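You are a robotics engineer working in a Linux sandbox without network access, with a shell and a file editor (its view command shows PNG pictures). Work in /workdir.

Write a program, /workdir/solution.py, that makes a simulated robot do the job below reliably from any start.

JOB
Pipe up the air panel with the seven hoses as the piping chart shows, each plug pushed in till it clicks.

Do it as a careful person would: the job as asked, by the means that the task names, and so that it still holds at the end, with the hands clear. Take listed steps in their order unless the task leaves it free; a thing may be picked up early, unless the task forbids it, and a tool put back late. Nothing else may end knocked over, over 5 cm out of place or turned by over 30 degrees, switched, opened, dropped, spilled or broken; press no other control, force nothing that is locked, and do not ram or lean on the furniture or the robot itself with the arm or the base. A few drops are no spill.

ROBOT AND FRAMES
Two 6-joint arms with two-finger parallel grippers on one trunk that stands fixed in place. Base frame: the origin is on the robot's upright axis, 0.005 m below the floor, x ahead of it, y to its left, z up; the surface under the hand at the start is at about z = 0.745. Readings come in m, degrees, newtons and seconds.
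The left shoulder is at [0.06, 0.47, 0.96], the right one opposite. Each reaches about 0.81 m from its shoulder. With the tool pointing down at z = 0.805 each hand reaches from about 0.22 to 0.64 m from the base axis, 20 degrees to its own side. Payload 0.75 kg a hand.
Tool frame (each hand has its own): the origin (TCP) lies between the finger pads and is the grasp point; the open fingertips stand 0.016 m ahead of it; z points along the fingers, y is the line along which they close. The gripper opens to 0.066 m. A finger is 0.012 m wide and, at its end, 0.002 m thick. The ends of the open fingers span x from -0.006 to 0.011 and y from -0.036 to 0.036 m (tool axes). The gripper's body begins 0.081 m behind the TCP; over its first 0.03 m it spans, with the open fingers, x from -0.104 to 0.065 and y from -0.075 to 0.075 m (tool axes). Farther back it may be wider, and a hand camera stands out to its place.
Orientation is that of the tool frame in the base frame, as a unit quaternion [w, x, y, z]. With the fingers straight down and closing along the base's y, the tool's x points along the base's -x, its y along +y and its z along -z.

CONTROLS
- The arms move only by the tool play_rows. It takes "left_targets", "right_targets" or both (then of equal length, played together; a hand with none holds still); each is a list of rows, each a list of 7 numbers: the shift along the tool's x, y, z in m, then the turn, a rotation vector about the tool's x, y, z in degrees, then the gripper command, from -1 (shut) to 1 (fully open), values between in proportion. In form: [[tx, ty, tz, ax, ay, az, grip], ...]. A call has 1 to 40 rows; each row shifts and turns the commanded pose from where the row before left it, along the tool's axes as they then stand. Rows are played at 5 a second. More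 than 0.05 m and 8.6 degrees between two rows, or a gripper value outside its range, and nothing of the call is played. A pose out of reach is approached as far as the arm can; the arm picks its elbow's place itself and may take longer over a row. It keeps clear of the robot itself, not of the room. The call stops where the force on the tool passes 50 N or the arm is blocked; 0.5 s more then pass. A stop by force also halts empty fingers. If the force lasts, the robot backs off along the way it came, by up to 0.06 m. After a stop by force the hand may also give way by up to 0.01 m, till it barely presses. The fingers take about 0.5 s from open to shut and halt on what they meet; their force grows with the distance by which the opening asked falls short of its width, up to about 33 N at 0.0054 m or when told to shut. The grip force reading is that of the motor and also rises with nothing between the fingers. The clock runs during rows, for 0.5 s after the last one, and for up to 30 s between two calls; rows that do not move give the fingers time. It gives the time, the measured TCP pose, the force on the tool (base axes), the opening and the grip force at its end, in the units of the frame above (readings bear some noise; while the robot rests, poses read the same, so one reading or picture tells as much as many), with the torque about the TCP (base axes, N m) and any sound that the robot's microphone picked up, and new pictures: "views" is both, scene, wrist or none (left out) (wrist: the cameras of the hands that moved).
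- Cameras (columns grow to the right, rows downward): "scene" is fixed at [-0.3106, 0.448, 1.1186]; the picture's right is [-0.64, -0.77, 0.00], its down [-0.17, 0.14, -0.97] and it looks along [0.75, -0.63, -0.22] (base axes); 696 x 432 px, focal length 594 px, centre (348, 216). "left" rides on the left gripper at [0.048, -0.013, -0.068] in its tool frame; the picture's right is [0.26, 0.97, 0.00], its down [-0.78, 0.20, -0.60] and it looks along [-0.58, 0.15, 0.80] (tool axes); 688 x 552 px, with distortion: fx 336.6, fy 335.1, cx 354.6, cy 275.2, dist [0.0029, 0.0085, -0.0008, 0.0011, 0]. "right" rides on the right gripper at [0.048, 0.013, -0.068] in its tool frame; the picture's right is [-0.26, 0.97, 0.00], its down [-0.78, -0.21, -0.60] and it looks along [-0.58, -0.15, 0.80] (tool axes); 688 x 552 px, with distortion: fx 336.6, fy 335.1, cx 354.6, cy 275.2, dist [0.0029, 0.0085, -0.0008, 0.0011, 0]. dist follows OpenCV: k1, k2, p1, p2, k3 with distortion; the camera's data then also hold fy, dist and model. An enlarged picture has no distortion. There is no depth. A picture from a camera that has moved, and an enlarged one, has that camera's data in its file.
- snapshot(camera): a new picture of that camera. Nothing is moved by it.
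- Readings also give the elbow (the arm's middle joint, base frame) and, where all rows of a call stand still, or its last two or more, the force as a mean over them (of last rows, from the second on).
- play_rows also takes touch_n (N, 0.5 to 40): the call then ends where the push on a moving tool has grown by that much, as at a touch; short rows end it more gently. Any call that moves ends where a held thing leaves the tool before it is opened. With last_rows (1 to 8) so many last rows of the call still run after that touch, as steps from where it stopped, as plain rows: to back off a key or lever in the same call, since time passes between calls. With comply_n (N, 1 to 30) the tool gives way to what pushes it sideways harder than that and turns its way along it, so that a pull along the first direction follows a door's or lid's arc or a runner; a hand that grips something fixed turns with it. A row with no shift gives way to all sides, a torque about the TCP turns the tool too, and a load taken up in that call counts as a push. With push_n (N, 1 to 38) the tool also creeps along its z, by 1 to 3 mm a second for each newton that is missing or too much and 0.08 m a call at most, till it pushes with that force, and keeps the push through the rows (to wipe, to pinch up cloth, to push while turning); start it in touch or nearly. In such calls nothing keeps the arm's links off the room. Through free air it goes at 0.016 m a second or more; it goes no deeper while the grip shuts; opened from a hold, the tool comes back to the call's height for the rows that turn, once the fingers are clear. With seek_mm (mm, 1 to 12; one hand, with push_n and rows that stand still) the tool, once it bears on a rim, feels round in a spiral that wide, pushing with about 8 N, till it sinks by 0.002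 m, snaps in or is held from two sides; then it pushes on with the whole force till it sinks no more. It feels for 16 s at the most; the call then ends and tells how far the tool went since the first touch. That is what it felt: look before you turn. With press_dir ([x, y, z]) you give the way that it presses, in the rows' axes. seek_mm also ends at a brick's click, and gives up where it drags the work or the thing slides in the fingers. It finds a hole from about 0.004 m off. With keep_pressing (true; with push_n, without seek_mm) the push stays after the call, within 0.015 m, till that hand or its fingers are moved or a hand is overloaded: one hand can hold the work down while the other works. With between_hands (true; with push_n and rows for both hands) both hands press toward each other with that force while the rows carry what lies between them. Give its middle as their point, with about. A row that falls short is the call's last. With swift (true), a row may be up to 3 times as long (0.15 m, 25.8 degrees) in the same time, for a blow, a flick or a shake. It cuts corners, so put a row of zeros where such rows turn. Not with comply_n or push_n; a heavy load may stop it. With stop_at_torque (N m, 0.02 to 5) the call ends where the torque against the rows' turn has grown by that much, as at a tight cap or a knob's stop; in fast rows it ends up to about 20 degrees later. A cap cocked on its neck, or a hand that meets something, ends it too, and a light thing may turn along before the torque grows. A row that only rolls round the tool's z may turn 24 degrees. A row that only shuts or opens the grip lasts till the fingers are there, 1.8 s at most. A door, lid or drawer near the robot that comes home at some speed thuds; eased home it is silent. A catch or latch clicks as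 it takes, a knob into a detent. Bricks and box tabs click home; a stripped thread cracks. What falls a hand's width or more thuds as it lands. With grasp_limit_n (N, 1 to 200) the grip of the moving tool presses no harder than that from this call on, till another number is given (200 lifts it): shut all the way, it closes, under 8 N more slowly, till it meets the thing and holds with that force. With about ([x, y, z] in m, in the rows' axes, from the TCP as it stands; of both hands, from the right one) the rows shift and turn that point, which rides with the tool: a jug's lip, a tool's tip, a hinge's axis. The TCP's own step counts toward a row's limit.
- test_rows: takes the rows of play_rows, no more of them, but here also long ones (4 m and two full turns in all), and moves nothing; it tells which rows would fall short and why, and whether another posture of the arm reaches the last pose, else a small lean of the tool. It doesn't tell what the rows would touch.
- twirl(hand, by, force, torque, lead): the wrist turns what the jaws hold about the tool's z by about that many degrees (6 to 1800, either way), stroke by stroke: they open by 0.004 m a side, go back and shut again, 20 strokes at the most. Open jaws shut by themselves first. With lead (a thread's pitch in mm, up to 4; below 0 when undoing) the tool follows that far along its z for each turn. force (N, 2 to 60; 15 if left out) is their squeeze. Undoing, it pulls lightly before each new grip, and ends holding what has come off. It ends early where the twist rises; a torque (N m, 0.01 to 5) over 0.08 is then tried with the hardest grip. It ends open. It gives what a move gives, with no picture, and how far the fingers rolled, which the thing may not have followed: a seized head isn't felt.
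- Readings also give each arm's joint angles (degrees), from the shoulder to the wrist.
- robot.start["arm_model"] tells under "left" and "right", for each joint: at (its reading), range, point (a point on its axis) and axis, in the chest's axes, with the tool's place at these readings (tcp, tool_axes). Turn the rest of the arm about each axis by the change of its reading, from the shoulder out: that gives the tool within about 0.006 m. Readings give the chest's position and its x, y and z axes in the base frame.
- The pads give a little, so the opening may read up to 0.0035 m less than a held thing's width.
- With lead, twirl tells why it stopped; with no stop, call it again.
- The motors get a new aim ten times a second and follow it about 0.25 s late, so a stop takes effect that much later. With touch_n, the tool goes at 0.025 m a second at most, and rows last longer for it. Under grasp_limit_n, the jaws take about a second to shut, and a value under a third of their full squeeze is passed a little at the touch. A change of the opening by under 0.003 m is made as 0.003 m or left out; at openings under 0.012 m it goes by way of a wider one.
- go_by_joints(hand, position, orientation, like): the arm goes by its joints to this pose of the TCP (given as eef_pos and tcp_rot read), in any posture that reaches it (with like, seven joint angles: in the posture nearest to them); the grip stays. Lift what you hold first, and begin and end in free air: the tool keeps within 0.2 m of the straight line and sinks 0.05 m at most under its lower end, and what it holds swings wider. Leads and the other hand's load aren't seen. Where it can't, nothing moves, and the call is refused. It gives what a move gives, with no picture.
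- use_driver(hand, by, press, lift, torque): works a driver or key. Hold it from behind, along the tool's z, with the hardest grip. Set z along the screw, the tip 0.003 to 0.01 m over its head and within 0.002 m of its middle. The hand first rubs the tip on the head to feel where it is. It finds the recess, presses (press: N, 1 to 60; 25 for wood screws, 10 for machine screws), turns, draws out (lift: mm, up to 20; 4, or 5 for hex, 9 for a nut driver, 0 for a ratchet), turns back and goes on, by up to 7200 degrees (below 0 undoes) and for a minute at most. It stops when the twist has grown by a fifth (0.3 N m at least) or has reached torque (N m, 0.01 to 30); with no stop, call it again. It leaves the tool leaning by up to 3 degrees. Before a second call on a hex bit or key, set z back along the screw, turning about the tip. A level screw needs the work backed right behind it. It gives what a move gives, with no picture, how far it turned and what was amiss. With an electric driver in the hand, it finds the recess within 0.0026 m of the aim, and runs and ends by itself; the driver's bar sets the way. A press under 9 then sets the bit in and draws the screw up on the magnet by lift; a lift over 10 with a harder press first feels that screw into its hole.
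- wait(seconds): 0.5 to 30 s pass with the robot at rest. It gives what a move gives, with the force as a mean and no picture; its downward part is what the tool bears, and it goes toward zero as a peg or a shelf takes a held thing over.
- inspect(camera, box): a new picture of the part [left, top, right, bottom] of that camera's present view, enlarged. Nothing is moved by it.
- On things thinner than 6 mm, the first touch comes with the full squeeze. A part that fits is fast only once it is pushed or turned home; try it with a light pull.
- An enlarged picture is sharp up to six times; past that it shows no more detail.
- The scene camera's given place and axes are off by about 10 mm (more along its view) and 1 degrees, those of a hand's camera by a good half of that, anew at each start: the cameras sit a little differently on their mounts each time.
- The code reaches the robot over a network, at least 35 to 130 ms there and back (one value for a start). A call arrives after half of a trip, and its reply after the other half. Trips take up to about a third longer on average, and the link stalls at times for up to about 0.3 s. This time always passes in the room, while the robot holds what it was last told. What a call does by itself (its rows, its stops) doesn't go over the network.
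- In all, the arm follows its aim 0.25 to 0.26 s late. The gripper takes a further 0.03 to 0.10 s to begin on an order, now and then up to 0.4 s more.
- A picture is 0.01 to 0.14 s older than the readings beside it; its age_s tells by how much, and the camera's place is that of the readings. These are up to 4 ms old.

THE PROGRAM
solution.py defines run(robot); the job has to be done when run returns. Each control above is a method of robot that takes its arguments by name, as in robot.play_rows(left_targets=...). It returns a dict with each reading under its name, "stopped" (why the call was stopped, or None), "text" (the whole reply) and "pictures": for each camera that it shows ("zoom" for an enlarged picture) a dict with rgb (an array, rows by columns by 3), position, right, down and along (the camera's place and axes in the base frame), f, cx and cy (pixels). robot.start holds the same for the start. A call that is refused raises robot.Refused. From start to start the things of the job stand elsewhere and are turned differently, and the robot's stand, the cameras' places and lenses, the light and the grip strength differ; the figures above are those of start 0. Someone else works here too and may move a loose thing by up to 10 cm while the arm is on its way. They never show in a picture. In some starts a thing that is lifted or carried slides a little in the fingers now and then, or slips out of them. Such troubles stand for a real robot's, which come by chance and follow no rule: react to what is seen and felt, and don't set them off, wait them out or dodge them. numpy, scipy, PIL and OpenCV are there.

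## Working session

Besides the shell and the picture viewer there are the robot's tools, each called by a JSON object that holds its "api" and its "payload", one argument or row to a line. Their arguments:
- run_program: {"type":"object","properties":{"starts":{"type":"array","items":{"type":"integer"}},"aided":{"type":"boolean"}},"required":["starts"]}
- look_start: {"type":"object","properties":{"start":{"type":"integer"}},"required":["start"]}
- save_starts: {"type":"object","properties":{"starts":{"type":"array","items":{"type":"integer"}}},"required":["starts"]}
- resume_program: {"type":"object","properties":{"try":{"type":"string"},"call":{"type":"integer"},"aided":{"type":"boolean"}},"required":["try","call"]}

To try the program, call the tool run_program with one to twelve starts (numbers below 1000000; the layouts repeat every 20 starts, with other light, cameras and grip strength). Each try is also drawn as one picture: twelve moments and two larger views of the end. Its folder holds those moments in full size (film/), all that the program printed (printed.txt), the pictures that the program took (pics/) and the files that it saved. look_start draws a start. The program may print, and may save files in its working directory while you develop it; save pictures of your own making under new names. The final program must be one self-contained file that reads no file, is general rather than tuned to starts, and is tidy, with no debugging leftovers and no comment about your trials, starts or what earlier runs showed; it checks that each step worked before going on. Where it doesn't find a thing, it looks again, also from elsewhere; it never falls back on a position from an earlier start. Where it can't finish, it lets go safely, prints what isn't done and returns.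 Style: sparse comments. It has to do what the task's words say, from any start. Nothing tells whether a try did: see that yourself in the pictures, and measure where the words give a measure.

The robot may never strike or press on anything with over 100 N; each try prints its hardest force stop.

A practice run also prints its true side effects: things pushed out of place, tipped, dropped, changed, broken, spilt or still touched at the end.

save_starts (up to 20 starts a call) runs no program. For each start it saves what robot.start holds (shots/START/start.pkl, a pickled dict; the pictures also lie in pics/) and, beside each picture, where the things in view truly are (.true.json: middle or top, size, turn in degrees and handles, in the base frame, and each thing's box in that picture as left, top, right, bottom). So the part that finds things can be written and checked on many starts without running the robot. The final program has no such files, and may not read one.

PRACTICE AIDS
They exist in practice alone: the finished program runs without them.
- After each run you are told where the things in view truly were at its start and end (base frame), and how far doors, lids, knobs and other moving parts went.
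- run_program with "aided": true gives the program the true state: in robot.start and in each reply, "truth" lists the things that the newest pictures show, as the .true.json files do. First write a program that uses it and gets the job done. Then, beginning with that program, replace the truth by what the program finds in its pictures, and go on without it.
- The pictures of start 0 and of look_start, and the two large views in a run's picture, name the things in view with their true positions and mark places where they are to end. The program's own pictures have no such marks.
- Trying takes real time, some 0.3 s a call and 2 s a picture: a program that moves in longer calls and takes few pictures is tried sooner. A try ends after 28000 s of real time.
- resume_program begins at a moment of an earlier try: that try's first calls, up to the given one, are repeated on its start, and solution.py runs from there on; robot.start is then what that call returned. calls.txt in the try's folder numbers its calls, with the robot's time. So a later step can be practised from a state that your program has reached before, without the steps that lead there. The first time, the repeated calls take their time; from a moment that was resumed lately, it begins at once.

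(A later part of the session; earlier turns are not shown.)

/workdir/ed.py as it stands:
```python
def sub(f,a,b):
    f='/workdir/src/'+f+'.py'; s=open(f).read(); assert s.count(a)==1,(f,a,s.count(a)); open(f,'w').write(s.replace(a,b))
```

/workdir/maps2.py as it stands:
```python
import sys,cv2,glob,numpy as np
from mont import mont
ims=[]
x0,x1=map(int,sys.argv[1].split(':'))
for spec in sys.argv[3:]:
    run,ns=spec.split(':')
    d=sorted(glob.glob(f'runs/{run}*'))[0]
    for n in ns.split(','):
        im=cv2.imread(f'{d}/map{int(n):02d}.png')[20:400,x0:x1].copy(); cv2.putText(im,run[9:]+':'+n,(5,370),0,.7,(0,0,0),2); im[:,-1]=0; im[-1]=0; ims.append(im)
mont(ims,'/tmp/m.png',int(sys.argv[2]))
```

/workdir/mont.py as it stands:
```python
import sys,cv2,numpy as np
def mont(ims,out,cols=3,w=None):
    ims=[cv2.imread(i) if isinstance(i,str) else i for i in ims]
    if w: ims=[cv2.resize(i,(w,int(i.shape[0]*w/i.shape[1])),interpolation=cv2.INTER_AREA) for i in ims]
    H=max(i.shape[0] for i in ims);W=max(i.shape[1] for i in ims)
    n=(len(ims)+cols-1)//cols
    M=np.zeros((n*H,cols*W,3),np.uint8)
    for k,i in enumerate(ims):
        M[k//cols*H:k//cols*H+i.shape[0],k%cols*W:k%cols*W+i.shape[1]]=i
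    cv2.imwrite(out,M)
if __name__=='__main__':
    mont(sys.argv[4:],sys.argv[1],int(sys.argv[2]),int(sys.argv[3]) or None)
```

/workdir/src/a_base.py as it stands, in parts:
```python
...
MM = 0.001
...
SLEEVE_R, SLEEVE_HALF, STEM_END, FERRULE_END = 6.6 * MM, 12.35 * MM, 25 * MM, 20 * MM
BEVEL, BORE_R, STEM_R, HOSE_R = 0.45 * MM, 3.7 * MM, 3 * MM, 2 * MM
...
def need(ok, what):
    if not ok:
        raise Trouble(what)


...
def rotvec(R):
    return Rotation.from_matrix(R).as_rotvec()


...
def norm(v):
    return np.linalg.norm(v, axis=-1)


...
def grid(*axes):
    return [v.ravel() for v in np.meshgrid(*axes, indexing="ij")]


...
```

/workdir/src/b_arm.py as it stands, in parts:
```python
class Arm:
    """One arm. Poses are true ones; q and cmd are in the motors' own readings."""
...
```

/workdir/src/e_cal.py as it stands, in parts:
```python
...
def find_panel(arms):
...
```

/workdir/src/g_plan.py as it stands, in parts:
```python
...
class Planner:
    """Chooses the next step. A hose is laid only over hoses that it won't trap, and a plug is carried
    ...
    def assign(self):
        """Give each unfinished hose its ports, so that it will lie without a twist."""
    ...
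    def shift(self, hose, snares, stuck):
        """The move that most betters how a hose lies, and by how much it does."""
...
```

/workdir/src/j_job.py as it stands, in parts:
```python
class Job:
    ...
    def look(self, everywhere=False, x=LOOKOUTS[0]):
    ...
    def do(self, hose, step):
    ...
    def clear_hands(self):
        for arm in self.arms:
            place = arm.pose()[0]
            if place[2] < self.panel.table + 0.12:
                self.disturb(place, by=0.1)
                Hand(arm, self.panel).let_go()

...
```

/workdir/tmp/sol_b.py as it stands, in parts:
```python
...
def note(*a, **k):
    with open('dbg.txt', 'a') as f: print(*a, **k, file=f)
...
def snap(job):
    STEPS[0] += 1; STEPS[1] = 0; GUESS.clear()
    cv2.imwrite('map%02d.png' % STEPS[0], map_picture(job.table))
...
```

```bash
cd /workdir && cat src/g_plan.py src/h_hand.py
```

```text
Shift = namedtuple("Shift", "arm plug point R radius target turned height")
Connect = namedtuple("Connect", "arm plug port pitch roll opening")
CARRY, DRAG = 0.085, 0.034


def grip_point(centre, R, radius):
    """TCP place for taking a lying round thing as deep as the table allows."""
    p = centre - R @ [1 * MM, 0, 12 * MM]
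    lowest = p[..., 2] + (R[..., 2, :] @ fingers(2 * radius).reshape(-1, 3).T).min(-1)
    return p + R[..., 2] * (np.maximum(0, centre[..., 2] - radius - lowest) / R[..., 2, 2])[..., None]


def usual_roll(arm, point):
    return -arm.side * np.clip(30 - 90 * point[1] * arm.side, 0, 30)


def reach_cost(arm, p, R):
    room = arm.chain.solve(p, R)[1]
    return np.where(room > 0.06, (np.maximum(0, 0.35 - room) / 0.25) ** 2, np.inf)


def ramp(value, start, full):
    return np.clip((value - start) / (full - start), 0, 1)


class Reach:
    """What it costs each arm to take a plug from the table and to push it into a port."""

    PITCHES, ROLLS = np.array([10, 15, 20, 25, 30]), np.array([0, -8, 8, -15, 15])
    HAND = np.vstack([*fingers(0.024), *([x, y, -0.081] for x in (-0.03, 0.065) for y in (-0.075, 0.075)), [0.07, 0, -0.05]])
    FIRST, CELL, COUNT = np.array([0.2, -0.76, -np.pi]), np.array([0.03, 0.04, np.pi / 9]), (16, 39, 19)

    def __init__(self, arms, table):
        self.arms, self.table, self.panel, self.failed = arms, table, table.panel, []
        self.pushes = {(arm, port): self.push_costs(arm, port) for arm in arms for port in PARTNER}
        x, y, angle = (self.FIRST + self.CELL * np.argwhere(np.ones(self.COUNT))).T
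        centres = np.c_[x, y, np.full(len(x), self.panel.table + SLEEVE_R)]
        self.chart = {arm: self.grip_costs(arm, centres, tool_axes(np.degrees(angle), 17), SLEEVE_R).clip(0, 9).reshape(self.COUNT)
                      for arm in arms}

    def push_costs(self, arm, port):
        point = self.table.seat(port)
        pitch, roll = grid(self.PITCHES, -arm.side * np.arange(0, 41, 8))
        R = tool_axes(np.degrees(self.panel.yaw), pitch, roll)
        cost = reach_cost(arm, point - 0.012 * R[..., 2], R) + ((roll - usual_roll(arm, point)) / 15) ** 2
        lever = abs(np.cross(point - arm.chain.shoulder, self.panel.inward)[2])
        return cost.reshape(len(self.PITCHES), -1).min(1) + (max(0, lever - 0.4) / 0.07) ** 2

    def push(self, arm, port):
        return self.pushes[arm, port] + 1.5 * min(2, self.failed.count((arm, port)))

    def grip_costs(self, arm, centre, R, radius):
        p = grip_point(centre, R, radius)
        x, y, z = np.moveaxis(self.panel.local(p[..., None, :] + self.HAND @ np.swapaxes(R, -1, -2)), -1, 0)
        hits = (x > -0.022) & (y < 0.06) & (y > -0.76) & (z < np.where(y > -0.03, 0.05, 0.02))
        at_trunk = np.minimum(norm(p[..., :2]), norm((p - 0.1 * R[..., 2])[..., :2])) < 0.265
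        return np.where(hits.any(-1) | at_trunk | self.meets_plug(p, R, radius), np.inf, reach_cost(arm, p, R))

    def meets_plug(self, p, R, radius):
        """Whether the fingers, which thicken toward the hand, would meet a plug that sits in its port."""
        plugs = np.reshape([self.table.seat(port) - out * self.panel.inward
                            for port in self.table.filled for out in (0, SLEEVE_HALF)], (-1, 3))
        x, y, z = np.moveaxis((plugs - p[..., None, :]) @ R, -1, 0)
        return ((np.abs(x) < 0.016 - 0.3 * z) & (np.abs(y) < radius + 0.02 - 0.47 * z)).any(-1)

    def way(self, plug, port):
        """The best way to take a plug to a port: (cost, arm, pitch, roll)."""
        pitch, roll = grid(self.PITCHES, self.ROLLS)
        R, ways = tool_axes(np.degrees(plug.angle), pitch, roll), []
        for arm in self.arms:
            cost = (np.repeat(self.push(arm, port), len(self.ROLLS)) + self.grip_costs(arm, plug.centre, R, SLEEVE_R)
                    + (roll / 11) ** 2 + ((pitch - 15) / 14) ** 2 + (roll * pitch / 210) ** 2)
            ways.append((cost.min(), arm, pitch[cost.argmin()], roll[cost.argmin()]))
        return min(ways, key=lambda way: way[0])

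    def estimate(self, places, angles, port):
        """The same roughly, for many places; where no arm can do it, nearer to the port is better."""
        cells = ((np.c_[places, wrap(angles)] - self.FIRST) / self.CELL).T
        cost = np.min([ndi.map_coordinates(self.chart[arm], cells, order=1, cval=9) + self.push(arm, port).min()
                       for arm in self.arms], axis=0)
        return 0.3 * np.minimum(cost, 7) + ramp(cost, 4.5, 7) * (3 + 25 * norm(places - self.table.seat(port)[:2]))


class Planner:
    """Chooses the next step. A hose is laid only over hoses that it won't trap, and a plug is carried
    only where its hose won't hook another; till then hoses are shifted on the table."""

    def __init__(self, arms, table):
        self.arms, self.table, self.panel, self.reach = arms, table, table.panel, Reach(arms, table)
        self.tried, self.shifts = [], []
        self.loops = {}
        for colour, a, b in CHART:
            self.loops[a] = self.loops[b] = table.outline(table.loop(colour, (a, b)))

    def failures(self, point):
        return sum(norm(spot[:2] - point[:2]) < 0.015 for spot in self.tried)

    def assign(self):
        """Give each unfinished hose its ports, so that it will lie without a twist."""
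        hoses = [hose for hose in self.table.hoses if hose.free]
        vacant = [(colour, pair) for colour, *pair in CHART if not any(port in self.table.filled for port in pair)]
        for hose in sorted(hoses, key=lambda hose: -hose.line[:, 1].mean()):
            a, b = (end.port for end in hose.ends)
            if len(hose.free) == 2:
                pair = vacant.pop([colour for colour, _ in vacant].index(hose.colour))[1]
                hose.ports = pair if hose.turning(self.panel.yaw) > 0 else pair[::-1]
            else:
                hose.ports = [PARTNER[b], b] if a is None else [a, PARTNER[a]]
        return hoses

    def snag(self, hose, lines, outline, margin, crossings=None):
        """How badly a hose in these courses is held under another that one of its plugs has to cross."""
        part = np.linspace(0, 1, Hose.POINTS)
        depth = np.min([np.abs(part + k) for k in hose.free], axis=0)
        gaps = self.table.sample(outline, lines, 1.0)
        if crossings is not None and len(hose.free) == 1:
            gaps[..., depth > depth[crossings].max() + 0.05] = 1.0
        routes = [lines[..., k, None, :] * part[:, None] + self.table.seat(hose.ports[k])[:2] * (1 - part[:, None])
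                  for k in hose.free]
        crossed = np.abs(self.table.sample(outline, np.concatenate(routes, -2), 1.0)).min(-1) < margin
        touching = np.abs(gaps) < margin
        return (crossed & touching.any(-1)) * (3.5 + 3 * (touching * depth).max(-1) + 6 * (gaps < margin).mean(-1))

    def badness(self, hose, lines, angles, snares, room, stuck):
        """How ill a hose in these courses lies for being plugged in."""
        table, local = self.table, self.panel.local(lines)
        cost = sum(weight * self.snag(hose, lines, *snare) for weight, *snare in snares)
        cost = cost + 4 * (table.sample(room, lines, 1.0) < 7 * MM).mean(-1) + 25 * np.maximum(0, -0.33 - local[..., 0].min(-1))
        cost = cost + 2 * ramp((local[:, 0, 1] - local[:, -1, 1]) * np.sign(hose.ports[1] - hose.ports[0]), 0.02, -0.01)
        for k in hose.free:
            place, (x, y) = lines[:, k], local[:, k].T
            rest = lines[:, :-12] if k else lines[:, 12:]
            gap = np.minimum(table.sample(room, place), norm(rest - place[:, None]).min(-1) - 3 * MM)
            outside = np.maximum.reduce([0 * x, -0.28 - x, y - 0.16, -0.82 - y, np.abs(place[:, 1]) - 0.66])
            cost = (cost + 4 * ramp(gap, 0.028, 0.012) + 3 * ramp(x, -0.085, -0.04) + 200 * outside
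                    + self.reach.estimate(place, angles[k], hose.ports[k]))
        if stuck:
            cost = cost + 5 * ramp(norm(lines[:, stuck] - hose.line[stuck]).max(1), 0.04, 0.01)
        return cost

    def holds(self, hose):
        """The best place for each arm to take hold of each part of a hose: (cost, index, arm, point, R, radius)."""
        table, last, places, best = self.table, Hose.POINTS - 1, [], {}
        for k in hose.free:
            plug = hose.ends[k]
            places += [(0.06 * abs(d), -k * last, plug.along(d * MM), plug.angle, radius)
                       for d, radius in ((0, SLEEVE_R), (-7, SLEEVE_R), (7, SLEEVE_R), (23, STEM_R)) if plug.score]
        for i in range(3 if 0 in hose.free else 15, last - (2 if -1 in hose.free else 14)):
            point, angle = np.r_[hose.line[i], self.panel.table + HOSE_R], bearing(hose.line[i + 1] - hose.line[i - 1])
            if self.panel.local(point)[0] > -0.315 and table.sample(table.scores[COLOURS.index(hose.colour)], point[None]) > 0.3:
                places += [(0.7, i, point, angle + turn, HOSE_R) for turn in (0, np.pi)]
        pitch, roll = grid([0, 10, 20, 30], [0, -8, 8])
        for cost, i, point, angle, radius in places:
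            inner = radius / MM + 3.5
            cost += (12 * table.crowding(point, angle, inner, inner + 5) + 3 * self.failures(point)
                     + 1.5 * table.crowding(point, angle, inner + 6, inner + 12)
                     + 1.5 * self.shifts.count((hose.colour, radius)))
            R = tool_axes(np.degrees(angle), pitch, roll)
            for arm in self.arms:
                costs = cost + self.reach.grip_costs(arm, point, R, radius) + (pitch / 25) ** 2 + (roll / 10) ** 2
                part = arm, i if radius > HOSE_R else -1 - i // 6
                if costs.min() < best.get(part, (np.inf,))[0]:
                    best[part] = costs.min(), i, arm, point, R[costs.argmin()], radius
        return best.values()

    @staticmethod
    def dragged(hose, i, travel):
        """Roughly the courses of a hose after one of its points has been moved, and the strain on it."""
        lines, strain = hose.line + travel[:, None], np.zeros(len(travel))
        for k, side in ((0, np.arange(i, -1, -1)), (-1, np.arange(i, Hose.POINTS))):
            length, chord = hose.length * (len(side) - 1) / (Hose.POINTS - 1), norm(hose.line[i] - hose.line[k])
            if length:
                span = hose.line[i] + travel - hose.line[k]
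                excess = np.maximum(0, norm(span) - max(chord, min(0.95 * length, 0.1 + 0.33 * length)))
                follow = unit(span) * excess[:, None] * (k in hose.free)
                lines[:, side] += np.linspace(0, 1, len(side))[:, None] * (follow - travel)[:, None]
                strain += 20 * np.maximum(0, travel @ unit(hose.line[side[:8][-1]] - hose.line[i]) - 0.4 * norm(travel))
                strain += 400 * np.maximum(0, norm(span) - max(chord, 0.8 * length)) * (k not in hose.free)
        return lines, strain

    def shift(self, hose, snares, stuck):
        """The move that most betters how a hose lies, and by how much it does."""
        table, room, found = self.table, self.table.room(hose), []
        travel = np.transpose(grid(*[np.arange(-0.3, 0.301, 0.015)] * 2))
        travel = travel[(norm(travel) > 0.025) & (norm(travel) < 0.31)]
        for cost, i, arm, point, R, radius in self.holds(hose):
            lines, strain = self.dragged(hose, i, travel)
            angles = [bearing(lines[:, 0] - lines[:, 2]), bearing(lines[:, -1] - lines[:, -3])]
            plug, turned = None, R
            if radius > HOSE_R:
                plug, angles[i > 0] = hose.ends[i > 0], np.full(len(travel), self.panel.yaw)
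                turned = rot(UP * (self.panel.yaw - plug.angle)) @ R
            targets = point + np.c_[travel, np.zeros(len(travel))]
            routes = point[:2] + np.linspace(0, 1, 30)[:, None, None] * travel
            blocked = table.sample(room, routes).min(0) < radius + 5 * MM
            after = self.badness(hose, lines, angles, snares, room, stuck)
            for other in hose.covers:
                after = after + 6 * (np.abs(table.sample(table.outline(other.line), routes, 1.0)).min(0) < 6 * MM)
            total = (after + cost + strain + 7 * norm(travel) + (0.5 if plug else 3) * blocked
                     + 3 * ramp(table.sample(room, targets), 0.02, 0.01)
                     + 200 * np.maximum(0, np.abs(self.panel.local(targets)[:, 0] + 0.21) - 0.14)
                     + self.reach.grip_costs(arm, targets, np.tile(turned, (len(targets), 1, 1)), radius))
            k = total.argmin()
            found.append((total[k], after[k] + 0.5 * cost,
                          Shift(arm, plug, point, R, radius, targets[k], turned, CARRY if blocked[k] else DRAG)))
            GUESS[total[k]] = lines[k]  # dbg
        total, after, move = min(found, key=lambda f: f[0], default=(np.inf, 0, None))
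        now = self.badness(hose, hose.line[None], [np.array([end.angle]) for end in hose.ends], snares, room, stuck)[0]
        note('  consider', hose.colour, hose.ports, 'now %.1f after %.1f total %.1f' % (now, after, total)); GUESS['best'] = GUESS.get(total)  # dbg
        return (move, now - after) if np.isfinite(total) else (None, -np.inf)

    def connection(self, hose, k):
        """The step that plugs in one end as it lies, and its cost; None if the fingers can't get at it."""
        table, plug, port = self.table, hose.ends[k], hose.ports[k]
        cost, arm, pitch, roll = self.reach.way(plug, port)
        near, wide = (table.crowding(plug.centre, plug.angle, *strip) for strip in ((10, 14), (15, 19)))
        if not plug.score or near > max(0.4, 0.2 + 0.1 * len(self.shifts)) or cost > 7:
            return None
        cost = 0.3 * cost + 3 * near + 0.5 * wide + 2 * self.failures(plug.centre)
        if len(hose.free) == 2:
            here, mate, seat = self.panel.local(np.array([plug.centre, hose.ends[-1 - k].centre, table.seat(port)]))
            aside = (mate[1] - seat[1]) * np.sign(port - PARTNER[port])
            cost += 1.5 * ramp(aside, 0.035, 0) + 4 * ramp(aside, 0.005, -0.02)
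            cost += 0.8 * ramp(mate[0] + 0.5 * (seat[0] - here[0]), -0.08, -0.03)
        return cost, Connect(arm, plug, port, pitch, roll, 0.025 if wide < 0.3 else 0.021)

    def choose(self):
        """The hose to work on and the next step, or None."""
        hoses, options = self.assign(), []
        snares = {hose: {other: (1, self.table.outline(other.line), 0.012, at) for other, at in hose.covers.items()}
                  for hose in hoses}
        caught = {hose: {other: self.snag(hose, hose.line, *snare[1:]) for other, snare in snares[hose].items()}
                  for hose in hoses}
        harm = {(a, b): self.snag(b, b.line, self.loops[a.ports[0]], 0.016) * (len(a.free) == 2)
                for a, b in itertools.permutations(hoses, 2)}
        before = {(a, b): harm[a, b] + caught[a].get(b, 0) + (b in a.covers) + 6 * (len(a.free) > len(b.free))
                  for a, b in harm}
        orders = sorted(((sum(before[pair] for pair in itertools.combinations(order, 2)), order)
                         for order in itertools.permutations(hoses)), key=lambda o: o[0])
        for hose in hoses:
            base = next(cost for cost, order in orders if order[0] is hose) - orders[0][0]
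            base += 12 * ramp(hose.sure, 10, 0) * (len(hose.free) == 1)
            trouble = sum(caught[hose].values()) + sum(harm[hose, other] for other in hoses if other is not hose)
            steps = {k: self.connection(hose, k) for k in hose.free}
            options += [(base + trouble + step[0], hose, step[1]) for step in steps.values() if step]
            stuck = [k for k in hose.free if not steps[k] or self.failures(hose.ends[k].centre)]
            base += 2.5 + 1.2 * len(self.shifts)
            if stuck or any(caught[hose].values()):
                spent = sum(norm(hose.line - spot[:2]).min() < 0.015 for spot in self.tried)
                options.append((base + 0.5 + 0.7 * spent, hose, (list(snares[hose].values()), stuck)))
            ahead = 1, self.loops[hose.ports[0]], 0.022
            options += [(base, other, ([ahead, *snares[other].values()], [])) for other in hoses if harm.get((hose, other))]
        options.sort(key=lambda o: o[0])
        note('  order', [h.ports for h in orders[0][1]], 'options', [(round(float(o[0]), 1), o[2].port if isinstance(o[2], Connect) else o[1].ports) for o in options[:5]])  # dbg
        for _, hose, step in options:
            if not isinstance(step, Connect):
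                later = [(0.3, self.loops[other.ports[0]], 0.018) for other in orders[0][1][:orders[0][1].index(hose)]]
                stuck = step[1]
                step, gain = self.shift(hose, step[0] + later, stuck)
                if gain < (-8 if stuck else 0.7):
                    continue
            self.shifts = [] if isinstance(step, Connect) else self.shifts + [(hose.colour, step.radius)]
            return hose, step
        return None


class Hand:
    """What one arm does with plugs and hoses."""

    def __init__(self, arm, panel):
        self.arm, self.panel = arm, panel

    def go_over(self, p, R):
        arm = self.arm
        arm.other.park()
        arm.set_opening(0.03)
        need(arm.move(p - 0.1 * R[:, 2] + 0.025 * UP, R), "can't get there")
        need(arm.move(p + 0.048 * UP, R, 0.7, views="wrist"), "can't get over it")
        return arm.view()

    def measure_loose(self, plug, R):
        """Look closely at a lying plug: its middle and its heading."""
        view = self.arm.zoom(self.go_over(grip_point(plug.centre, R, SLEEVE_R), R), plug.centre, 3)
        centre, axis, quality = find_sleeve(view, plug.colour, plug.centre, rot(UP * plug.angle),
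                                            [0.005, 0.005, 0.003, 0.03, 0.15], self.panel.scale)
        note('  loose', (centre - plug.centre) * 1000, 'turn', round(np.degrees(wrap(np.arctan2(axis[1], axis[0]) - plug.angle)), 1), 'tilt', round(axis[2] * 57, 1), 'q', round(quality, 2)); draw(view, 'a')  # dbg
        need(quality > 0.5 and norm((centre - plug.centre)[:2]) < 9 * MM, "the plug isn't where it was")
        return centre, np.arctan2(axis[1], axis[0])

    def measure_hose(self, colour, point, R):
        """Look closely at a hose: where its middle lies across its run."""
        view = self.go_over(grip_point(point, R, HOSE_R), R)
        along, across = np.linspace(-4, 4, 9), np.arange(-9, 9.1, 0.5)
        spots = laid_out(patch(along, across), point, bearing(R[:, 1]) + np.pi / 2)
        spots = np.c_[spots, np.full(len(spots), point[2])].reshape(len(across), -1, 3)
        score = colour_scores(view.rgb, np.percentile(view.rgb, 75, axis=(0, 1)))[COLOURS.index(colour)]
        profile = ndi.gaussian_filter1d(sample(score, view.project(spots)).mean(1), 3) * (1 - (across / 16) ** 2)
        note('  hose', across[profile.argmax()], profile.max().round(2), end=' ')  # dbg
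        need(profile.max() > 0.15, "the hose isn't where it was")
        return spots[profile.argmax()].mean(0)

    def close(self, least, most):
        self.arm.set_opening(0)
        need(self.arm.send([self.arm.cmd]), "stopped while gripping")
        note('  width', self.arm.opening, self.arm.reply[self.arm.name + '_grasp_force'])  # dbg
        need(least <= self.arm.opening < most, "the fingers don't hold the right thing")

    def seize(self, point, R, radius, opening):
        arm, p = self.arm, grip_point(point, R, radius)
        arm.set_opening(opening)
        need(arm.approach(p + 0.012 * UP, R, -UP, within=1.3 * MM), "can't come down on it")
        beyond = (0.5 if radius > HOSE_R else 2.5) * MM
        for _ in range(2):
            need(arm.advance(p - arm.pose()[0] - beyond * UP), "something is in the way")
            note('  down', (arm.pose()[0] - p) * 1000, end=' ')  # dbg
            if arm.pose()[0][2] - p[2] < 1 * MM - 0.4 * beyond:
                break
        self.close(max(1 * MM, 2 * radius - 4.5 * MM), 2 * radius + 1.5 * MM)

    def measure_held(self, colour, hold):
        """Where the plug sits in the fingers: its middle and axis in tool axes, and the picture used."""
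        arm = self.arm
        p, R = arm.pose()
        centre, axis = p + R @ (hold[0] * [1, 0, 1]), R @ unit(hold[1] * [1, 0, 1])
        view = arm.zoom(arm.view(), centre + 6 * MM * axis, 3)
        frame = np.array([axis, R[:, 1], np.cross(axis, R[:, 1])]).T
        c, a, quality = find_sleeve(view, colour, centre, frame, [0.004, 0.0002, 0.002, 0.08, 0.012], self.panel.scale)
        hold = R.T @ (c - p), R.T @ a
        note('  hold', hold[0] * 1000, 'pitch', np.degrees(np.arctan2(hold[1][2], -hold[1][0])).round(1), 'q', round(quality, 2), arm.opening); draw(view, 'h')  # dbg
        need(quality > 0.4 and arm.opening > 9 * MM, "the plug isn't seen in the fingers")
        need(-9 * MM < hold[0][0] < 8 * MM and hold[0][2] < 15.5 * MM, "the plug has slid in the fingers")
        return hold, view

    def carry(self, p, R, height):
        """Take what is held over to a pose, so high above the table, and let it down there."""
        arm, level = self.arm, self.panel.table + height
        here, axes = arm.pose()
        if here[2] < level - 5 * MM:
            need(arm.move(np.r_[here[:2], level], axes, 0.4), "stopped while lifting")
        need(arm.move(np.r_[p[:2], level], R, 0.45, straight=True), "stopped on the way")
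        need(arm.move(p, R, 0.3), "stopped while lowering")

    def let_go(self):
        arm = self.arm
        arm.set_opening(max(0.013, arm.opening + 9 * MM) if arm.grip == -1 else arm.opening)
        arm.send([arm.cmd, arm.cmd])
        p, R = arm.pose()
        arm.move(p + max(0.03, self.panel.table + 0.09 - p[2]) * unit(UP - R[:, 2]), R, 0.5)

    def shift(self, colour, move):
        """Take a hose or its plug to another place on the table."""
        if move.plug:
            point = move.point + self.measure_loose(move.plug, move.R)[0] - move.plug.centre
        else:
            point = self.measure_hose(colour, move.point, move.R)
        self.seize(point, move.R, move.radius, 2 * move.radius + 8.5 * MM)
        self.carry(grip_point(move.target, move.turned, move.radius) + 3 * MM * UP, move.turned, move.height)
        self.let_go()

    def connect(self, plug, port, pitch, roll, opening):
        """Put a plug into a port; True if it clicked."""
        arm = self.arm
        centre, angle = self.measure_loose(plug, tool_axes(np.degrees(plug.angle), pitch, roll))
        R = tool_axes(np.degrees(angle), pitch, roll)
        self.seize(centre, R, SLEEVE_R * self.panel.scale, opening)
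        p, R = arm.pose()
        hold = R.T @ (centre - p), R.T @ heading(angle)
        try:
            need(arm.move(np.r_[p[:2], self.panel.table + CARRY], R, 0.4, views="wrist"), "stopped while lifting")
            insertion = Insertion(self, plug.colour, port, self.measure_held(plug.colour, hold)[0])
            insertion.enter()
        except Trouble:
            if arm.opening > 9 * MM:
                here, axes = arm.pose()
                arm.move(here - max(0, self.panel.local(here)[0] + 0.07) * self.panel.inward, axes, 0.3)
                self.carry(p + 3 * MM * UP, R, CARRY)
            raise
        insertion.push(28)
        self.let_go()
        return arm.clicked

    def press_home(self, colour, port):
        """Push a plug that sits short in its port with the fingers behind its sleeve; True if it clicked."""
        arm, panel = self.arm, self.panel
        axis = unit(np.array([-1, 0, 0.39]))
        insertion = Insertion(self, colour, port, (np.array([-3.3, 0, 12.2]) * MM + SLEEVE_HALF * panel.scale * axis, axis))
        centre = insertion.mouth + (8 * MM - STEM_END * panel.scale) * panel.inward
        view = arm.zoom(self.go_over(*insertion.pose(0.02, (0, -0.01))), centre, 3)
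        seen, _, quality = find_sleeve(view, colour, centre, insertion.axes, [0.004, 0.002, 0.001, 0.02, 0.02],
                                       panel.scale)
        depth, *offset = (seen - centre) @ insertion.axes + [8 * MM, 0, 0]
        note('  sits', depth * 1000, np.array(offset) * 1000, round(quality, 2), insertion.roll); draw(view, 's')  # dbg
        need(quality > 0.4, "the plug isn't seen in its port")
        arm.set_opening(0.02)
        need(arm.move(*insertion.pose(depth - 6 * MM, (offset[0], 0.02)), 0.4), "can't get over the plug")
        need(arm.approach(*insertion.pose(depth - 2 * MM, offset), panel.inward, 5 * MM, 0.9 * MM), "can't get behind the sleeve")
        self.close(3.5 * MM, 2 * SLEEVE_R + 1.5 * MM)
        insertion.push(36)
        self.let_go()
        return arm.clicked
```

```bash
cd /workdir && cat src/i_ins.py src/j_job.py src/z_e3.py src/dev.py; cat bx.sh sm.sh
```

```text
class Insertion:
    """Brings a held plug to its port, finds the bore and pushes till it clicks.
    hold is the plug's middle and axis in tool axes."""

    AIMS = np.array([(0, 0.5), (0, 1), (0, -1), (1.6, 0.7), (-1.6, 0.7), (0, 2.6)]) * MM
    WIGGLE = [(0, 1), (0, 3.5), (-3, 1.5), (0, -1.5), (3, 1.5), (0, 5)]
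    WAIST_TORQUE = 9.2

    def __init__(self, hand, colour, port, hold):
        self.hand, self.arm, self.panel = hand, hand.arm, hand.panel
        self.colour, self.port, self.hold = colour, port, hold
        self.axes, self.mouth = rot(UP * self.panel.yaw), self.panel.mouth(port)
        self.arm.clicked, self.roll, self.aside = False, 0.0, 0.0
        self.choose_roll()

    def tip(self):
        """The stem's end against the mouth: depth, across and up."""
        p, R = self.arm.pose()
        return (p + R @ (self.hold[0] + self.hold[1] * STEM_END * self.panel.scale) - self.mouth) @ self.axes

    def pose(self, depth, offset=(0, 0)):
        centre, axis = self.hold
        across = unit(np.array([0, 1.0, 0]) - axis * axis[1])
        R = self.axes @ rot([np.radians(self.roll), 0, 0]) @ np.array([axis, across, np.cross(axis, across)])
        return self.mouth + self.axes @ [depth - STEM_END * self.panel.scale, *offset] - R @ centre, R

    def choose_roll(self):
        costs = {}
        for self.roll in -self.arm.side * np.arange(0.0, 43, 6):
            costs[self.roll] = (reach_cost(self.arm, *self.pose(0.014))
                                + ((self.roll - usual_roll(self.arm, self.mouth)) / 15) ** 2)
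        self.roll = min(costs, key=costs.get)
        need(np.isfinite(costs[self.roll]) and 0 < self.hold[1][2] < 0.65, "the plug sits askew in the fingers")

    def aim(self):
        """Measure plug and bore in one picture; gives the line of sight to the bore.
        If a finger hides the bore, the next look is from farther aside."""
        arm, inward = self.arm, self.panel.inward
        need(arm.approach(*self.pose(-9 * MM, (self.aside, 0)), inward, within=2.5 * MM, views="wrist"),
             "can't get before the port")
        self.hold, view = self.hand.measure_held(self.colour, self.hold)
        seen = fit_bore(view, self.mouth, inward, self.panel.scale)
        note('  roll', self.roll, 'bore', None if seen is None else (seen - self.panel.mouth(self.port)) @ self.axes * 1000); draw(view, 'b')  # dbg
        if seen is None:
            self.aside = -10 * MM * arm.side - self.aside
        else:
            self.mouth = seen
        self.choose_roll()
        return unit(self.mouth - view.eye)

    def press(self, force, depth, offset):
        """Command as far beyond a pose as the joints give under this force (port axes). Where the
        first joint would give too much, it is eased by leaning on the bore's wall."""
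        arm, point = self.arm, self.mouth + 4 * MM * self.panel.inward
        levers = np.cross(point - arm.chain.shoulder, self.axes.T)[:, 2]
        excess = levers @ force - np.clip(levers @ force, -self.WAIST_TORQUE, self.WAIST_TORQUE)
        bend = arm.bend(self.axes @ (force - np.array([0, excess / levers[1], 0])), point)
        goal = arm.goal(*self.pose(depth, offset))
        done = goal is not None and arm.send(arm.sweep(goal + arm.lead * [0, 1, 1, 1, 1, 1] + bend, 0.35))
        note('   F', force[0], self.tip() * 1000, force[1:], round(excess, 1), arm.reply[arm.name + '_force'], 'click' * arm.clicked, (arm.reply['stopped'] or '')[25:80])  # dbg
        return done

    def ease(self):
        self.arm.send(self.arm.sweep(self.arm.q, 0.6))

    def try_bore(self, aim):
        arm = self.arm
        need(arm.approach(*self.pose(-1.5 * MM, aim), self.panel.inward, 6 * MM), "can't line the plug up")
        note('  peck', aim * 1000, self.tip() * 1000, end=' ')  # dbg
        need(arm.advance(self.panel.inward * (5 * MM - self.tip()[0]), 4), "stopped at the port")
        touch = self.tip()
        note(touch * 1000)  # dbg
        depths = [touch[0]]
        for force in (7, 11, 13):
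            need(self.press([force, 0, 1], depths[-1] + 1 * MM, touch[1:]), "stopped at the port")
            depths.append(self.tip()[0])
            if depths[-1] < 2.3 * MM or norm(self.tip()[1:]) > 3.4 * MM:
                break
            if depths[-1] > min(5.3 * MM, depths[1] + 1.1 * MM):
                return True
        return arm.clicked

    def enter(self):
        self.hand.carry(*self.pose(-0.022), CARRY)
        for aim in self.AIMS:
            sight = self.aim()
            if self.try_bore(aim):
                return
            # The touch on the ring tells how far along the line of sight the mouth lies.
            if norm(self.tip()[1:]) < 3 * MM:
                self.mouth = self.mouth + sight * np.clip(self.tip()[0] - 1.3 * MM, -2 * MM, 2 * MM)
            self.ease()
            need(self.arm.move(*self.pose(-7 * MM, self.tip()[1:]), 0.2), "lost the plug at the port")
        raise Trouble("the plug doesn't find the bore")

    def push(self, most):
        """Push ever harder, wiggling so that the stem can't bind, till it clicks or the fingers slide."""
        offset = self.tip()[1:]
        for force, wiggle in zip([11, 14, *range(16, most)], itertools.cycle(self.WIGGLE)):
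            tip = self.tip()
            slid = tip[0] > 0.0175 or norm(tip[1:] - offset) > 3.5 * MM
            if self.arm.clicked or slid or not self.press([force, *wiggle], min(tip[0] + 2 * MM, 0.014), offset):
                break
        self.ease()


class Job:
    def __init__(self, arms, panel, survey):
        self.arms, self.panel, self.table = arms, panel, Table(panel)
        self.table.take(survey)
        self.planner, self.stale = Planner(arms, self.table), set()
        self.clicked, self.presses = set(), []
        self.disturb(panel.mouth(0), panel.mouth(13), by=0.08)
        self.stale -= set(survey)

    def disturb(self, *points, by=0.02):
        """Mark the stretch of table round these points to be looked at again."""
        y = np.concatenate([np.atleast_2d(p)[:, 1] for p in points])
        self.stale |= {station for station in STATIONS if y.min() - by - 0.085 < station < y.max() + by + 0.085}

    def look(self, everywhere=False, x=LOOKOUTS[0]):
        table = self.table
        if everywhere:
            self.disturb(self.panel.mouth(0), self.panel.mouth(13), by=0.16)
        table.take(overlook(self.arms, self.stale, x))
        self.stale = set()
        for port in [port for port in table.filled if not table.shows_plug(port)]:
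            note('GONE', port)  # dbg
            del table.filled[port]
            self.clicked.discard(port)
        if not table.identify() and not everywhere:
            self.look(True)

    def seated(self, port):
        return port in self.clicked and not self.table.stands_out(port)

    def press_home(self, port):
        reach = self.planner.reach
        arm = min(self.arms, key=lambda arm: reach.push(arm, port)[2])
        note('STEP', STEPS[0], ROBOT.t, 'call', ROBOT.n, 'press', port, arm.name, 'AGAIN' * (port in self.clicked))  # dbg
        reach.failed.append((arm, port))
        self.presses.append(port)
        self.disturb(self.table.seat(port))
        if Hand(arm, self.panel).press_home(self.table.filled[port], port):
            self.clicked.add(port)

    def do(self, hose, step):
        hand, tried = Hand(step.arm, self.panel), self.planner.tried
        show(self, hose, step)  # dbg
        if isinstance(step, Shift):
            self.disturb(hose.line, step.target)
            tried.append(step.point)
            hand.shift(hose.colour, step)
            return
        self.disturb(hose.line, self.table.seat(step.port))
        tried.append(step.plug.centre)
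        if hand.connect(*step[1:]):
            self.clicked.add(step.port)
        self.table.filled[step.port] = hose.colour
        step.plug.centre = self.table.in_port(step.port).centre
        del tried[-1], tried[:2]

    def clear_hands(self):
        for arm in self.arms:
            place = arm.pose()[0]
            if place[2] < self.panel.table + 0.12:
                self.disturb(place, by=0.1)
                Hand(arm, self.panel).let_go()

    def step(self, idle):
        """Look, then do the next thing; False if nothing could be begun."""
        self.look(idle or len(self.table.filled) == len(PORTS), LOOKOUTS[idle])
        snap(self)  # dbg
        short = [port for port in self.table.filled if not self.seated(port) and self.presses.count(port) < 5]
        choice = None if short else self.planner.choose()
        if short:
            self.press_home(short[0])
        elif choice:
            self.do(*choice)
        return bool(short or choice)

    def run(self):
        idle = 0
        for _ in range(90):
            try:
                idle = 0 if self.step(idle) else idle + 1
            except Exception as trouble:
                print(f"Trying again: {trouble}")
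                note('TROUBLE', trouble, [(a.reply['stopped'] or '')[25:90] for a in self.arms], '' if isinstance(trouble, Trouble) else traceback.format_exc())  # dbg
                idle = 0 if isinstance(trouble, Trouble) else idle + 1
                self.clear_hands()
            if idle == len(LOOKOUTS) or idle and all(map(self.seated, PARTNER)):
                return


def main(robot):
    arms = [Arm(robot, "left"), Arm(robot, "right")]
    arms[0].other, arms[1].other = arms[::-1]
    job = None
    try:
        job = Job(arms, *find_panel(arms))
        note('panel', job.panel.par * [1000, 1000, 1000, 57.3, 100])  # dbg
        job.run()
    except Trouble as trouble:
        print(f"Giving up: {trouble}")
    for arm in arms:
        arm.park()
    for colour, a, b in CHART:
        done = job and job.seated(a) and job.seated(b)
        print(f"{'Clicked home' if done else 'Not done'}: the {colour} hose from {PORTS[a]} to {PORTS[b]}")


def main(robot):
    job = restore(robot, 'res.pkl')['Job']
    P = job.planner
    job.disturb(job.panel.mouth(0), job.panel.mouth(13))
    job.look(); snap(job)
    P.shifts = [('green', HOSE_R)] * 5 + [('green', SLEEVE_R)] * 5
    hose = P.assign()[0]
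    step = P.shift(hose, [], [0, -1])[0]
    P.shifts = []
    note('radius', step.radius)
    job.do(hose, step)
    orig, n = Insertion.try_bore, [0]
    def drop(self, aim):
        n[0] += 1
        if n[0] in (1, 3, 4):
            note('DROP')
            self.arm.set_opening(0.022); self.arm.send([self.arm.cmd] * 5); self.arm.set_opening(0); self.arm.send([self.arm.cmd] * 3)
        return orig(self, aim)
    Insertion.try_bore = drop
    job.run()
    print(job.clicked)


import pickle, traceback, time
np.set_printoptions(suppress=True, linewidth=220, precision=2)


class Logged:
    def __init__(s, robot):
        s._r = robot; s.start = robot.start; s.Refused = robot.Refused; s.t = 0; s.n = 0; s.put('start', {}, robot.start)

    def put(s, name, k, r):
        if type(s._r).__name__ == 'Fake': return
        r = {**r, 'pictures': {h: {**p, 'rgb': cv2.imencode('.png', p['rgb'], [cv2.IMWRITE_PNG_COMPRESSION, 1])[1]} for h, p in r.get('pictures', {}).items()}}
        with open('log.pkl', 'ab') as f: pickle.dump((name, k, r), f)

    def __getattr__(s, name):
        def f(**k):
            r = getattr(s._r, name)(**k)
            s.put(name, k, r); s.n += 1
            s.t = r.get('time_s', s.t)
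            return r
        return f


def run(robot):
    global ROBOT
    ROBOT = robot = Logged(robot)
    t = time.time()
    try:
        main(robot)
    except Exception:
        print(traceback.format_exc())
    import resource
    note('END real', round(time.time() - t), 'MB', resource.getrusage(0).ru_maxrss // 1000)
cd /workdir; cat src/[a-j]_*.py src/y_dbg.py src/y_map.py src/y_res.py src/$1.py src/dev.py > solution.py
for d in runs/$1_start*; do f=$d/dbg.txt; echo "${d#runs/}: shifts $(grep -c '^STEP.*shift' $f) connects $(grep -c '^STEP.*connect' $f) press $(grep -c '^STEP.*press' $f) clicks $(grep -c click $f) pecks $(grep -c peck $f) $(grep -h END $f)"; grep -E '^(STEP|TROUBLE|GONE)' $f | sed -E 's/ +/ /g; s/\[ /[/g; s/STEP //; s/ sure 99//; s/ [0-9.]+ call / c/' | awk '/AGAIN/{print "   "$0} /^(TROUBLE|GONE)/{print "   "p" => "$0} {p=$0}' | sed "s/\['', ''\]//" | cut -c1-170; done
```

```bash
cd /workdir && cp -r src src_v4 && python - <<'E'
from ed import sub
sub('d_plug', """    grid = np.arange(-3.5, 3.6, 0.25) * per_mm
    shifts = np.stack(np.meshgrid(grid, grid), -1).reshape(-1, 1, 2)
""", """    shifts = np.transpose(grid(*[np.arange(-3.5, 3.6, 0.25) * per_mm] * 2))[:, None]
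""")
sub('b_arm', """        need = 20 * max(norm(np.diff(p, axis=0)).max() / 0.045,
                        norm(rotvec(np.swapaxes(R[:-1], -1, -2) @ R[1:])).max() / 0.14) / pace
        steps = np.r_[0.5, np.ones(max(0, int(np.ceil(need - 1.3)))), 0.6, 0.2] if need > 0.3 else np.ones(1)
""", """        rows = 20 * max(norm(np.diff(p, axis=0)).max() / 0.045,
                        norm(rotvec(np.swapaxes(R[:-1], -1, -2) @ R[1:])).max() / 0.14) / pace
        steps = np.r_[0.5, np.ones(max(0, int(np.ceil(rows - 1.3)))), 0.6, 0.2] if rows > 0.3 else np.ones(1)
""")
sub('i_ins', """        note('  peck', aim""", """        need(arm.opening > 9 * MM, "the plug has left the fingers")
        note('  peck', aim""")
E
cat > src/z_e4.py <<'E'


def main(robot):
    arms = [Arm(robot, "left"), Arm(robot, "right")]
    arms[0].other, arms[1].other = arms[::-1]
    job = Job(arms, *find_panel(arms))
    P = job.planner
    orig = Planner.holds
    Planner.holds = lambda self, hose: [h for h in orig(self, hose) if h[-1] == STEM_R]
    for n in range(4):
        job.look(); snap(job)
        hose = P.assign()[2 * n]
        P.shifts = [(hose.colour, SLEEVE_R)] * 15
        step = P.shift(hose, [], [0, -1])[0]
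        P.shifts = []
        if step is None:
            note('none'); continue
        note('radius', step.radius)
        try:
            job.do(hose, step)
        except Trouble as t:
            note('TROUBLE', t); job.clear_hands()
    job.look(); snap(job)
E
sh bx.sh z_e4
```

```text
(no output)
```

{"api": "run_program", "payload": {
  "starts": [1,3]
}}

```text
start 1: the program ran to its end; ended at 206 s after 98 calls; force stops 0; side effects: none; picture: runs/026_start1/film.png
truly, at the start (base frame, m): blue hose middle [0.345, 0.159, 0.743]; blue plug middle [0.459, 0.11, 0.745], turned -112.0 degrees; blue plug middle [0.404, 0.063, 0.745], turned -144.0 degrees; blue hose middle [0.379, 0.302, 0.741]; blue plug middle [0.504, 0.323, 0.745], turned -97.0 degrees; blue plug middle [0.483, 0.291, 0.745], turned -71.0 degrees; yellow hose middle [0.426, 0.375, 0.741]; yellow plug middle [0.478, 0.436, 0.745], turned -63.0 degrees; yellow plug middle [0.524, 0.41, 0.745], turned -72.0 degrees; yellow hose middle [0.338, -0.062, 0.741]; yellow plug middle [0.448, -0.072, 0.745], turned -77.0 degrees; yellow plug middle [0.394, -0.057, 0.745], turned -77.0 degrees; yellow hose middle [0.441, 0.149, 0.741]; yellow plug middle [0.521, 0.198, 0.745], turned -72.0 degrees; yellow plug middle [0.536, 0.152, 0.745], turned -73.0 degrees; red hose middle [0.366, -0.133, 0.743]
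truly, at the end (base frame, m): blue hose middle [0.323, 0.167, 0.741]; blue plug middle [0.44, 0.205, 0.745], turned -89.0 degrees; blue plug middle [0.404, 0.063, 0.745], turned -145.0 degrees; blue hose middle [0.379, 0.302, 0.741]; blue plug middle [0.504, 0.323, 0.745], turned -97.0 degrees; blue plug middle [0.483, 0.291, 0.745], turned -71.0 degrees; yellow hose middle [0.426, 0.375, 0.741]; yellow plug middle [0.478, 0.436, 0.745], turned -63.0 degrees; yellow plug middle [0.524, 0.41, 0.745], turned -72.0 degrees; yellow hose middle [0.311, -0.043, 0.749]; yellow plug middle [0.383, 0.02, 0.745], turned 137.0 degrees; yellow plug middle [0.383, -0.034, 0.745], turned 91.0 degrees; yellow hose middle [0.428, 0.189, 0.743]; yellow plug middle [0.495, 0.261, 0.745], turned -66.0 degrees; yellow plug middle [0.533, 0.153, 0.745], turned -99.0 degrees; red hose middle [0.367, -0.131, 0.742]

start 3: the program ran to its end; ended at 213 s after 102 calls; force stops 0; side effects: none; picture: runs/026_start3/film.png
truly, at the start (base frame, m): blue hose middle [0.344, -0.193, 0.739]; blue plug middle [0.445, -0.136, 0.743], turned -77.0 degrees; blue plug middle [0.472, -0.214, 0.743], turned -92.0 degrees; blue hose middle [0.388, -0.038, 0.74]; blue plug middle [0.351, 0.071, 0.743], turned 1.0 degrees; blue plug middle [0.443, 0.085, 0.743], turned -15.0 degrees; yellow hose middle [0.303, 0.21, 0.739]; yellow plug middle [0.404, 0.224, 0.743], turned -94.0 degrees; yellow plug middle [0.379, 0.158, 0.743], turned -104.0 degrees; yellow hose middle [0.324, -0.347, 0.741]; yellow plug middle [0.411, -0.295, 0.743], turned -70.0 degrees; yellow plug middle [0.415, -0.368, 0.743], turned -84.0 degrees; yellow hose middle [0.414, -0.038, 0.739];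 yellow plug middle [0.495, -0.021, 0.743], turned -88.0 degrees; yellow plug middle [0.511, -0.059, 0.743], turned -102.0 degrees; red hose middle [0.351, -0.417, 0.739]
truly, at the end (base frame, m): blue hose middle [0.344, -0.193, 0.739]; blue plug middle [0.445, -0.136, 0.743], turned -77.0 degrees; blue plug middle [0.472, -0.214, 0.743], turned -92.0 degrees; blue hose middle [0.269, 0.014, 0.736]; blue plug middle [0.269, 0.137, 0.743], turned -36.0 degrees; blue plug middle [0.402, 0.068, 0.743], turned -60.0 degrees; yellow hose middle [0.333, 0.197, 0.739]; yellow plug middle [0.435, 0.193, 0.743], turned -102.0 degrees; yellow plug middle [0.402, 0.138, 0.743], turned -109.0 degrees; yellow hose middle [0.32, -0.345, 0.741]; yellow plug middle [0.404, -0.295, 0.743], turned -77.0 degrees; yellow plug middle [0.415, -0.368, 0.743], turned -84.0 degrees; yellow hose middle [0.386, -0.049, 0.739]; yellow plug middle [0.455, -0.008, 0.743], turned -78.0 degrees; yellow plug middle [0.492, -0.056, 0.743], turned -94.0 degrees; red hose middle [0.351, -0.417, 0.739]
```

```bash
cd /workdir && for s in 1 3; do grep -v consider runs/026_start$s/dbg.txt | cut -c1-190; done; python maps2.py 0:1240 2 026_start1:0,1,2,3,4 2>&1 | tail -2; ls runs/026_start1 | head -40
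```

```text
  tips right [-2.41  2.69  3.9 ] [0.11 0.19 4.17]
  tips left [ 0.53 -0.67 -1.17] [0.12 0.27 1.51]
radius 0.003
STEP 1 71 call 37 shift blue [8, 3] left plug [478. 102.] -> [463. 207.] 0.085
  loose [-0.33 -0.52 -0.93] turn 3.3 tilt 0.9 q 0.86
  down [-0.34 -0.93 -0.05]   width 0.0044 34.0
radius 0.003
STEP 2 104 call 51 shift yellow [7, 9] right plug [468. -66.] -> [408.   9.] 0.085
  loose [-0.73  1.05 -1.89] turn -1.8 tilt 1.4 q 0.91
  down [-0.66 -2.13 -2.11]   width 0.0044 33.3
radius 0.003
STEP 3 141 call 67 shift yellow [5, 6] left plug [544. 206.] -> [514. 266.] 0.034
  loose [-3.72 -1.03 -0.18] turn -2.1 tilt 0.3 q 0.89
  down [-1.08 -0.31 -0.36]   width 0.0044 33.2
radius 0.003
STEP 4 169 call 82 shift green [13, 11] right plug [546.  20.] -> [516. -40.] 0.034
  loose [-3.8   0.28  0.06] turn 0.3 tilt 0.7 q 0.93
  down [ 0.21 -0.45 -0.24]   width 0.0044 33.1
END real 214 MB 381
  tips right [-0.18  0.99  0.3 ] [0.1  0.2  1.85]
  tips left [ 1.83 -0.39  1.92] [0.11 0.21 2.15]
radius 0.003
STEP 1 73 call 37 shift blue [0, 1] left plug [361.  91.] -> [316. 121.] 0.034
  loose [-0.44 -3.71 -1.18] turn 0.4 tilt 0.4 q 0.93
  down [-1.85  2.17 -1.3 ]   width 0.0045 27.6
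radius 0.003
STEP 2 114 call 54 shift yellow [4, 2] left plug [439. 219.] -> [469. 189.] 0.034
  loose [-0.63 -1.19 -0.79] turn 0.3 tilt 0.6 q 0.95
  down [-1.49 -0.32 -1.39]   width 0.0046 28.3
radius 0.003
STEP 3 140 call 68 shift yellow [5, 6] right plug [527. -23.] -> [482.  -8.] 0.034
  loose [-3.34 -0.42  1.1 ] turn 0.5 tilt -0.3 q 0.93
  down [0.8  0.04 1.26]   down [ 0.67 -0.19 -1.22]   width 0.0048 28.0
radius 0.003
STEP 4 180 call 86 shift green [11, 13] right plug [ 545. -296.] -> [ 500. -296.] 0.034
  loose [-3.35 -0.09  1.34] turn -1.1 tilt -0.6 q 0.91
  down [-0.22  1.38 -0.35]   width 0.0045 27.9
END real 207 MB 399
       ~~~~~~~~~~~~~~~~~~~~~~~~~~~~~~~~~~~~~~^^^^^^^^^^^^^^
TypeError: 'NoneType' object is not subscriptable
calls.txt
d01_1a.jpg
d02_1a.jpg
d03_1a.jpg
d04_1a.jpg
dbg.txt
film
film.png
log.pkl
map01.png
map02.png
map03.png
map04.png
map05.png
pics
printed.txt
solution.py
```

```bash
cd /workdir && cat maps2.py; python maps2.py 300:1000 2 026_start1:2,3,4,5 2>&1 | tail -2
```

```text
import sys,cv2,glob,numpy as np
from mont import mont
ims=[]
x0,x1=map(int,sys.argv[1].split(':'))
for spec in sys.argv[3:]:
    run,ns=spec.split(':')
    d=sorted(glob.glob(f'runs/{run}*'))[0]
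    for n in ns.split(','):
        im=cv2.imread(f'{d}/map{int(n):02d}.png')[20:400,x0:x1].copy(); cv2.putText(im,run[9:]+':'+n,(5,370),0,.7,(0,0,0),2); im[:,-1]=0; im[-1]=0; ims.append(im)
mont(ims,'/tmp/m.png',int(sys.argv[2]))
```

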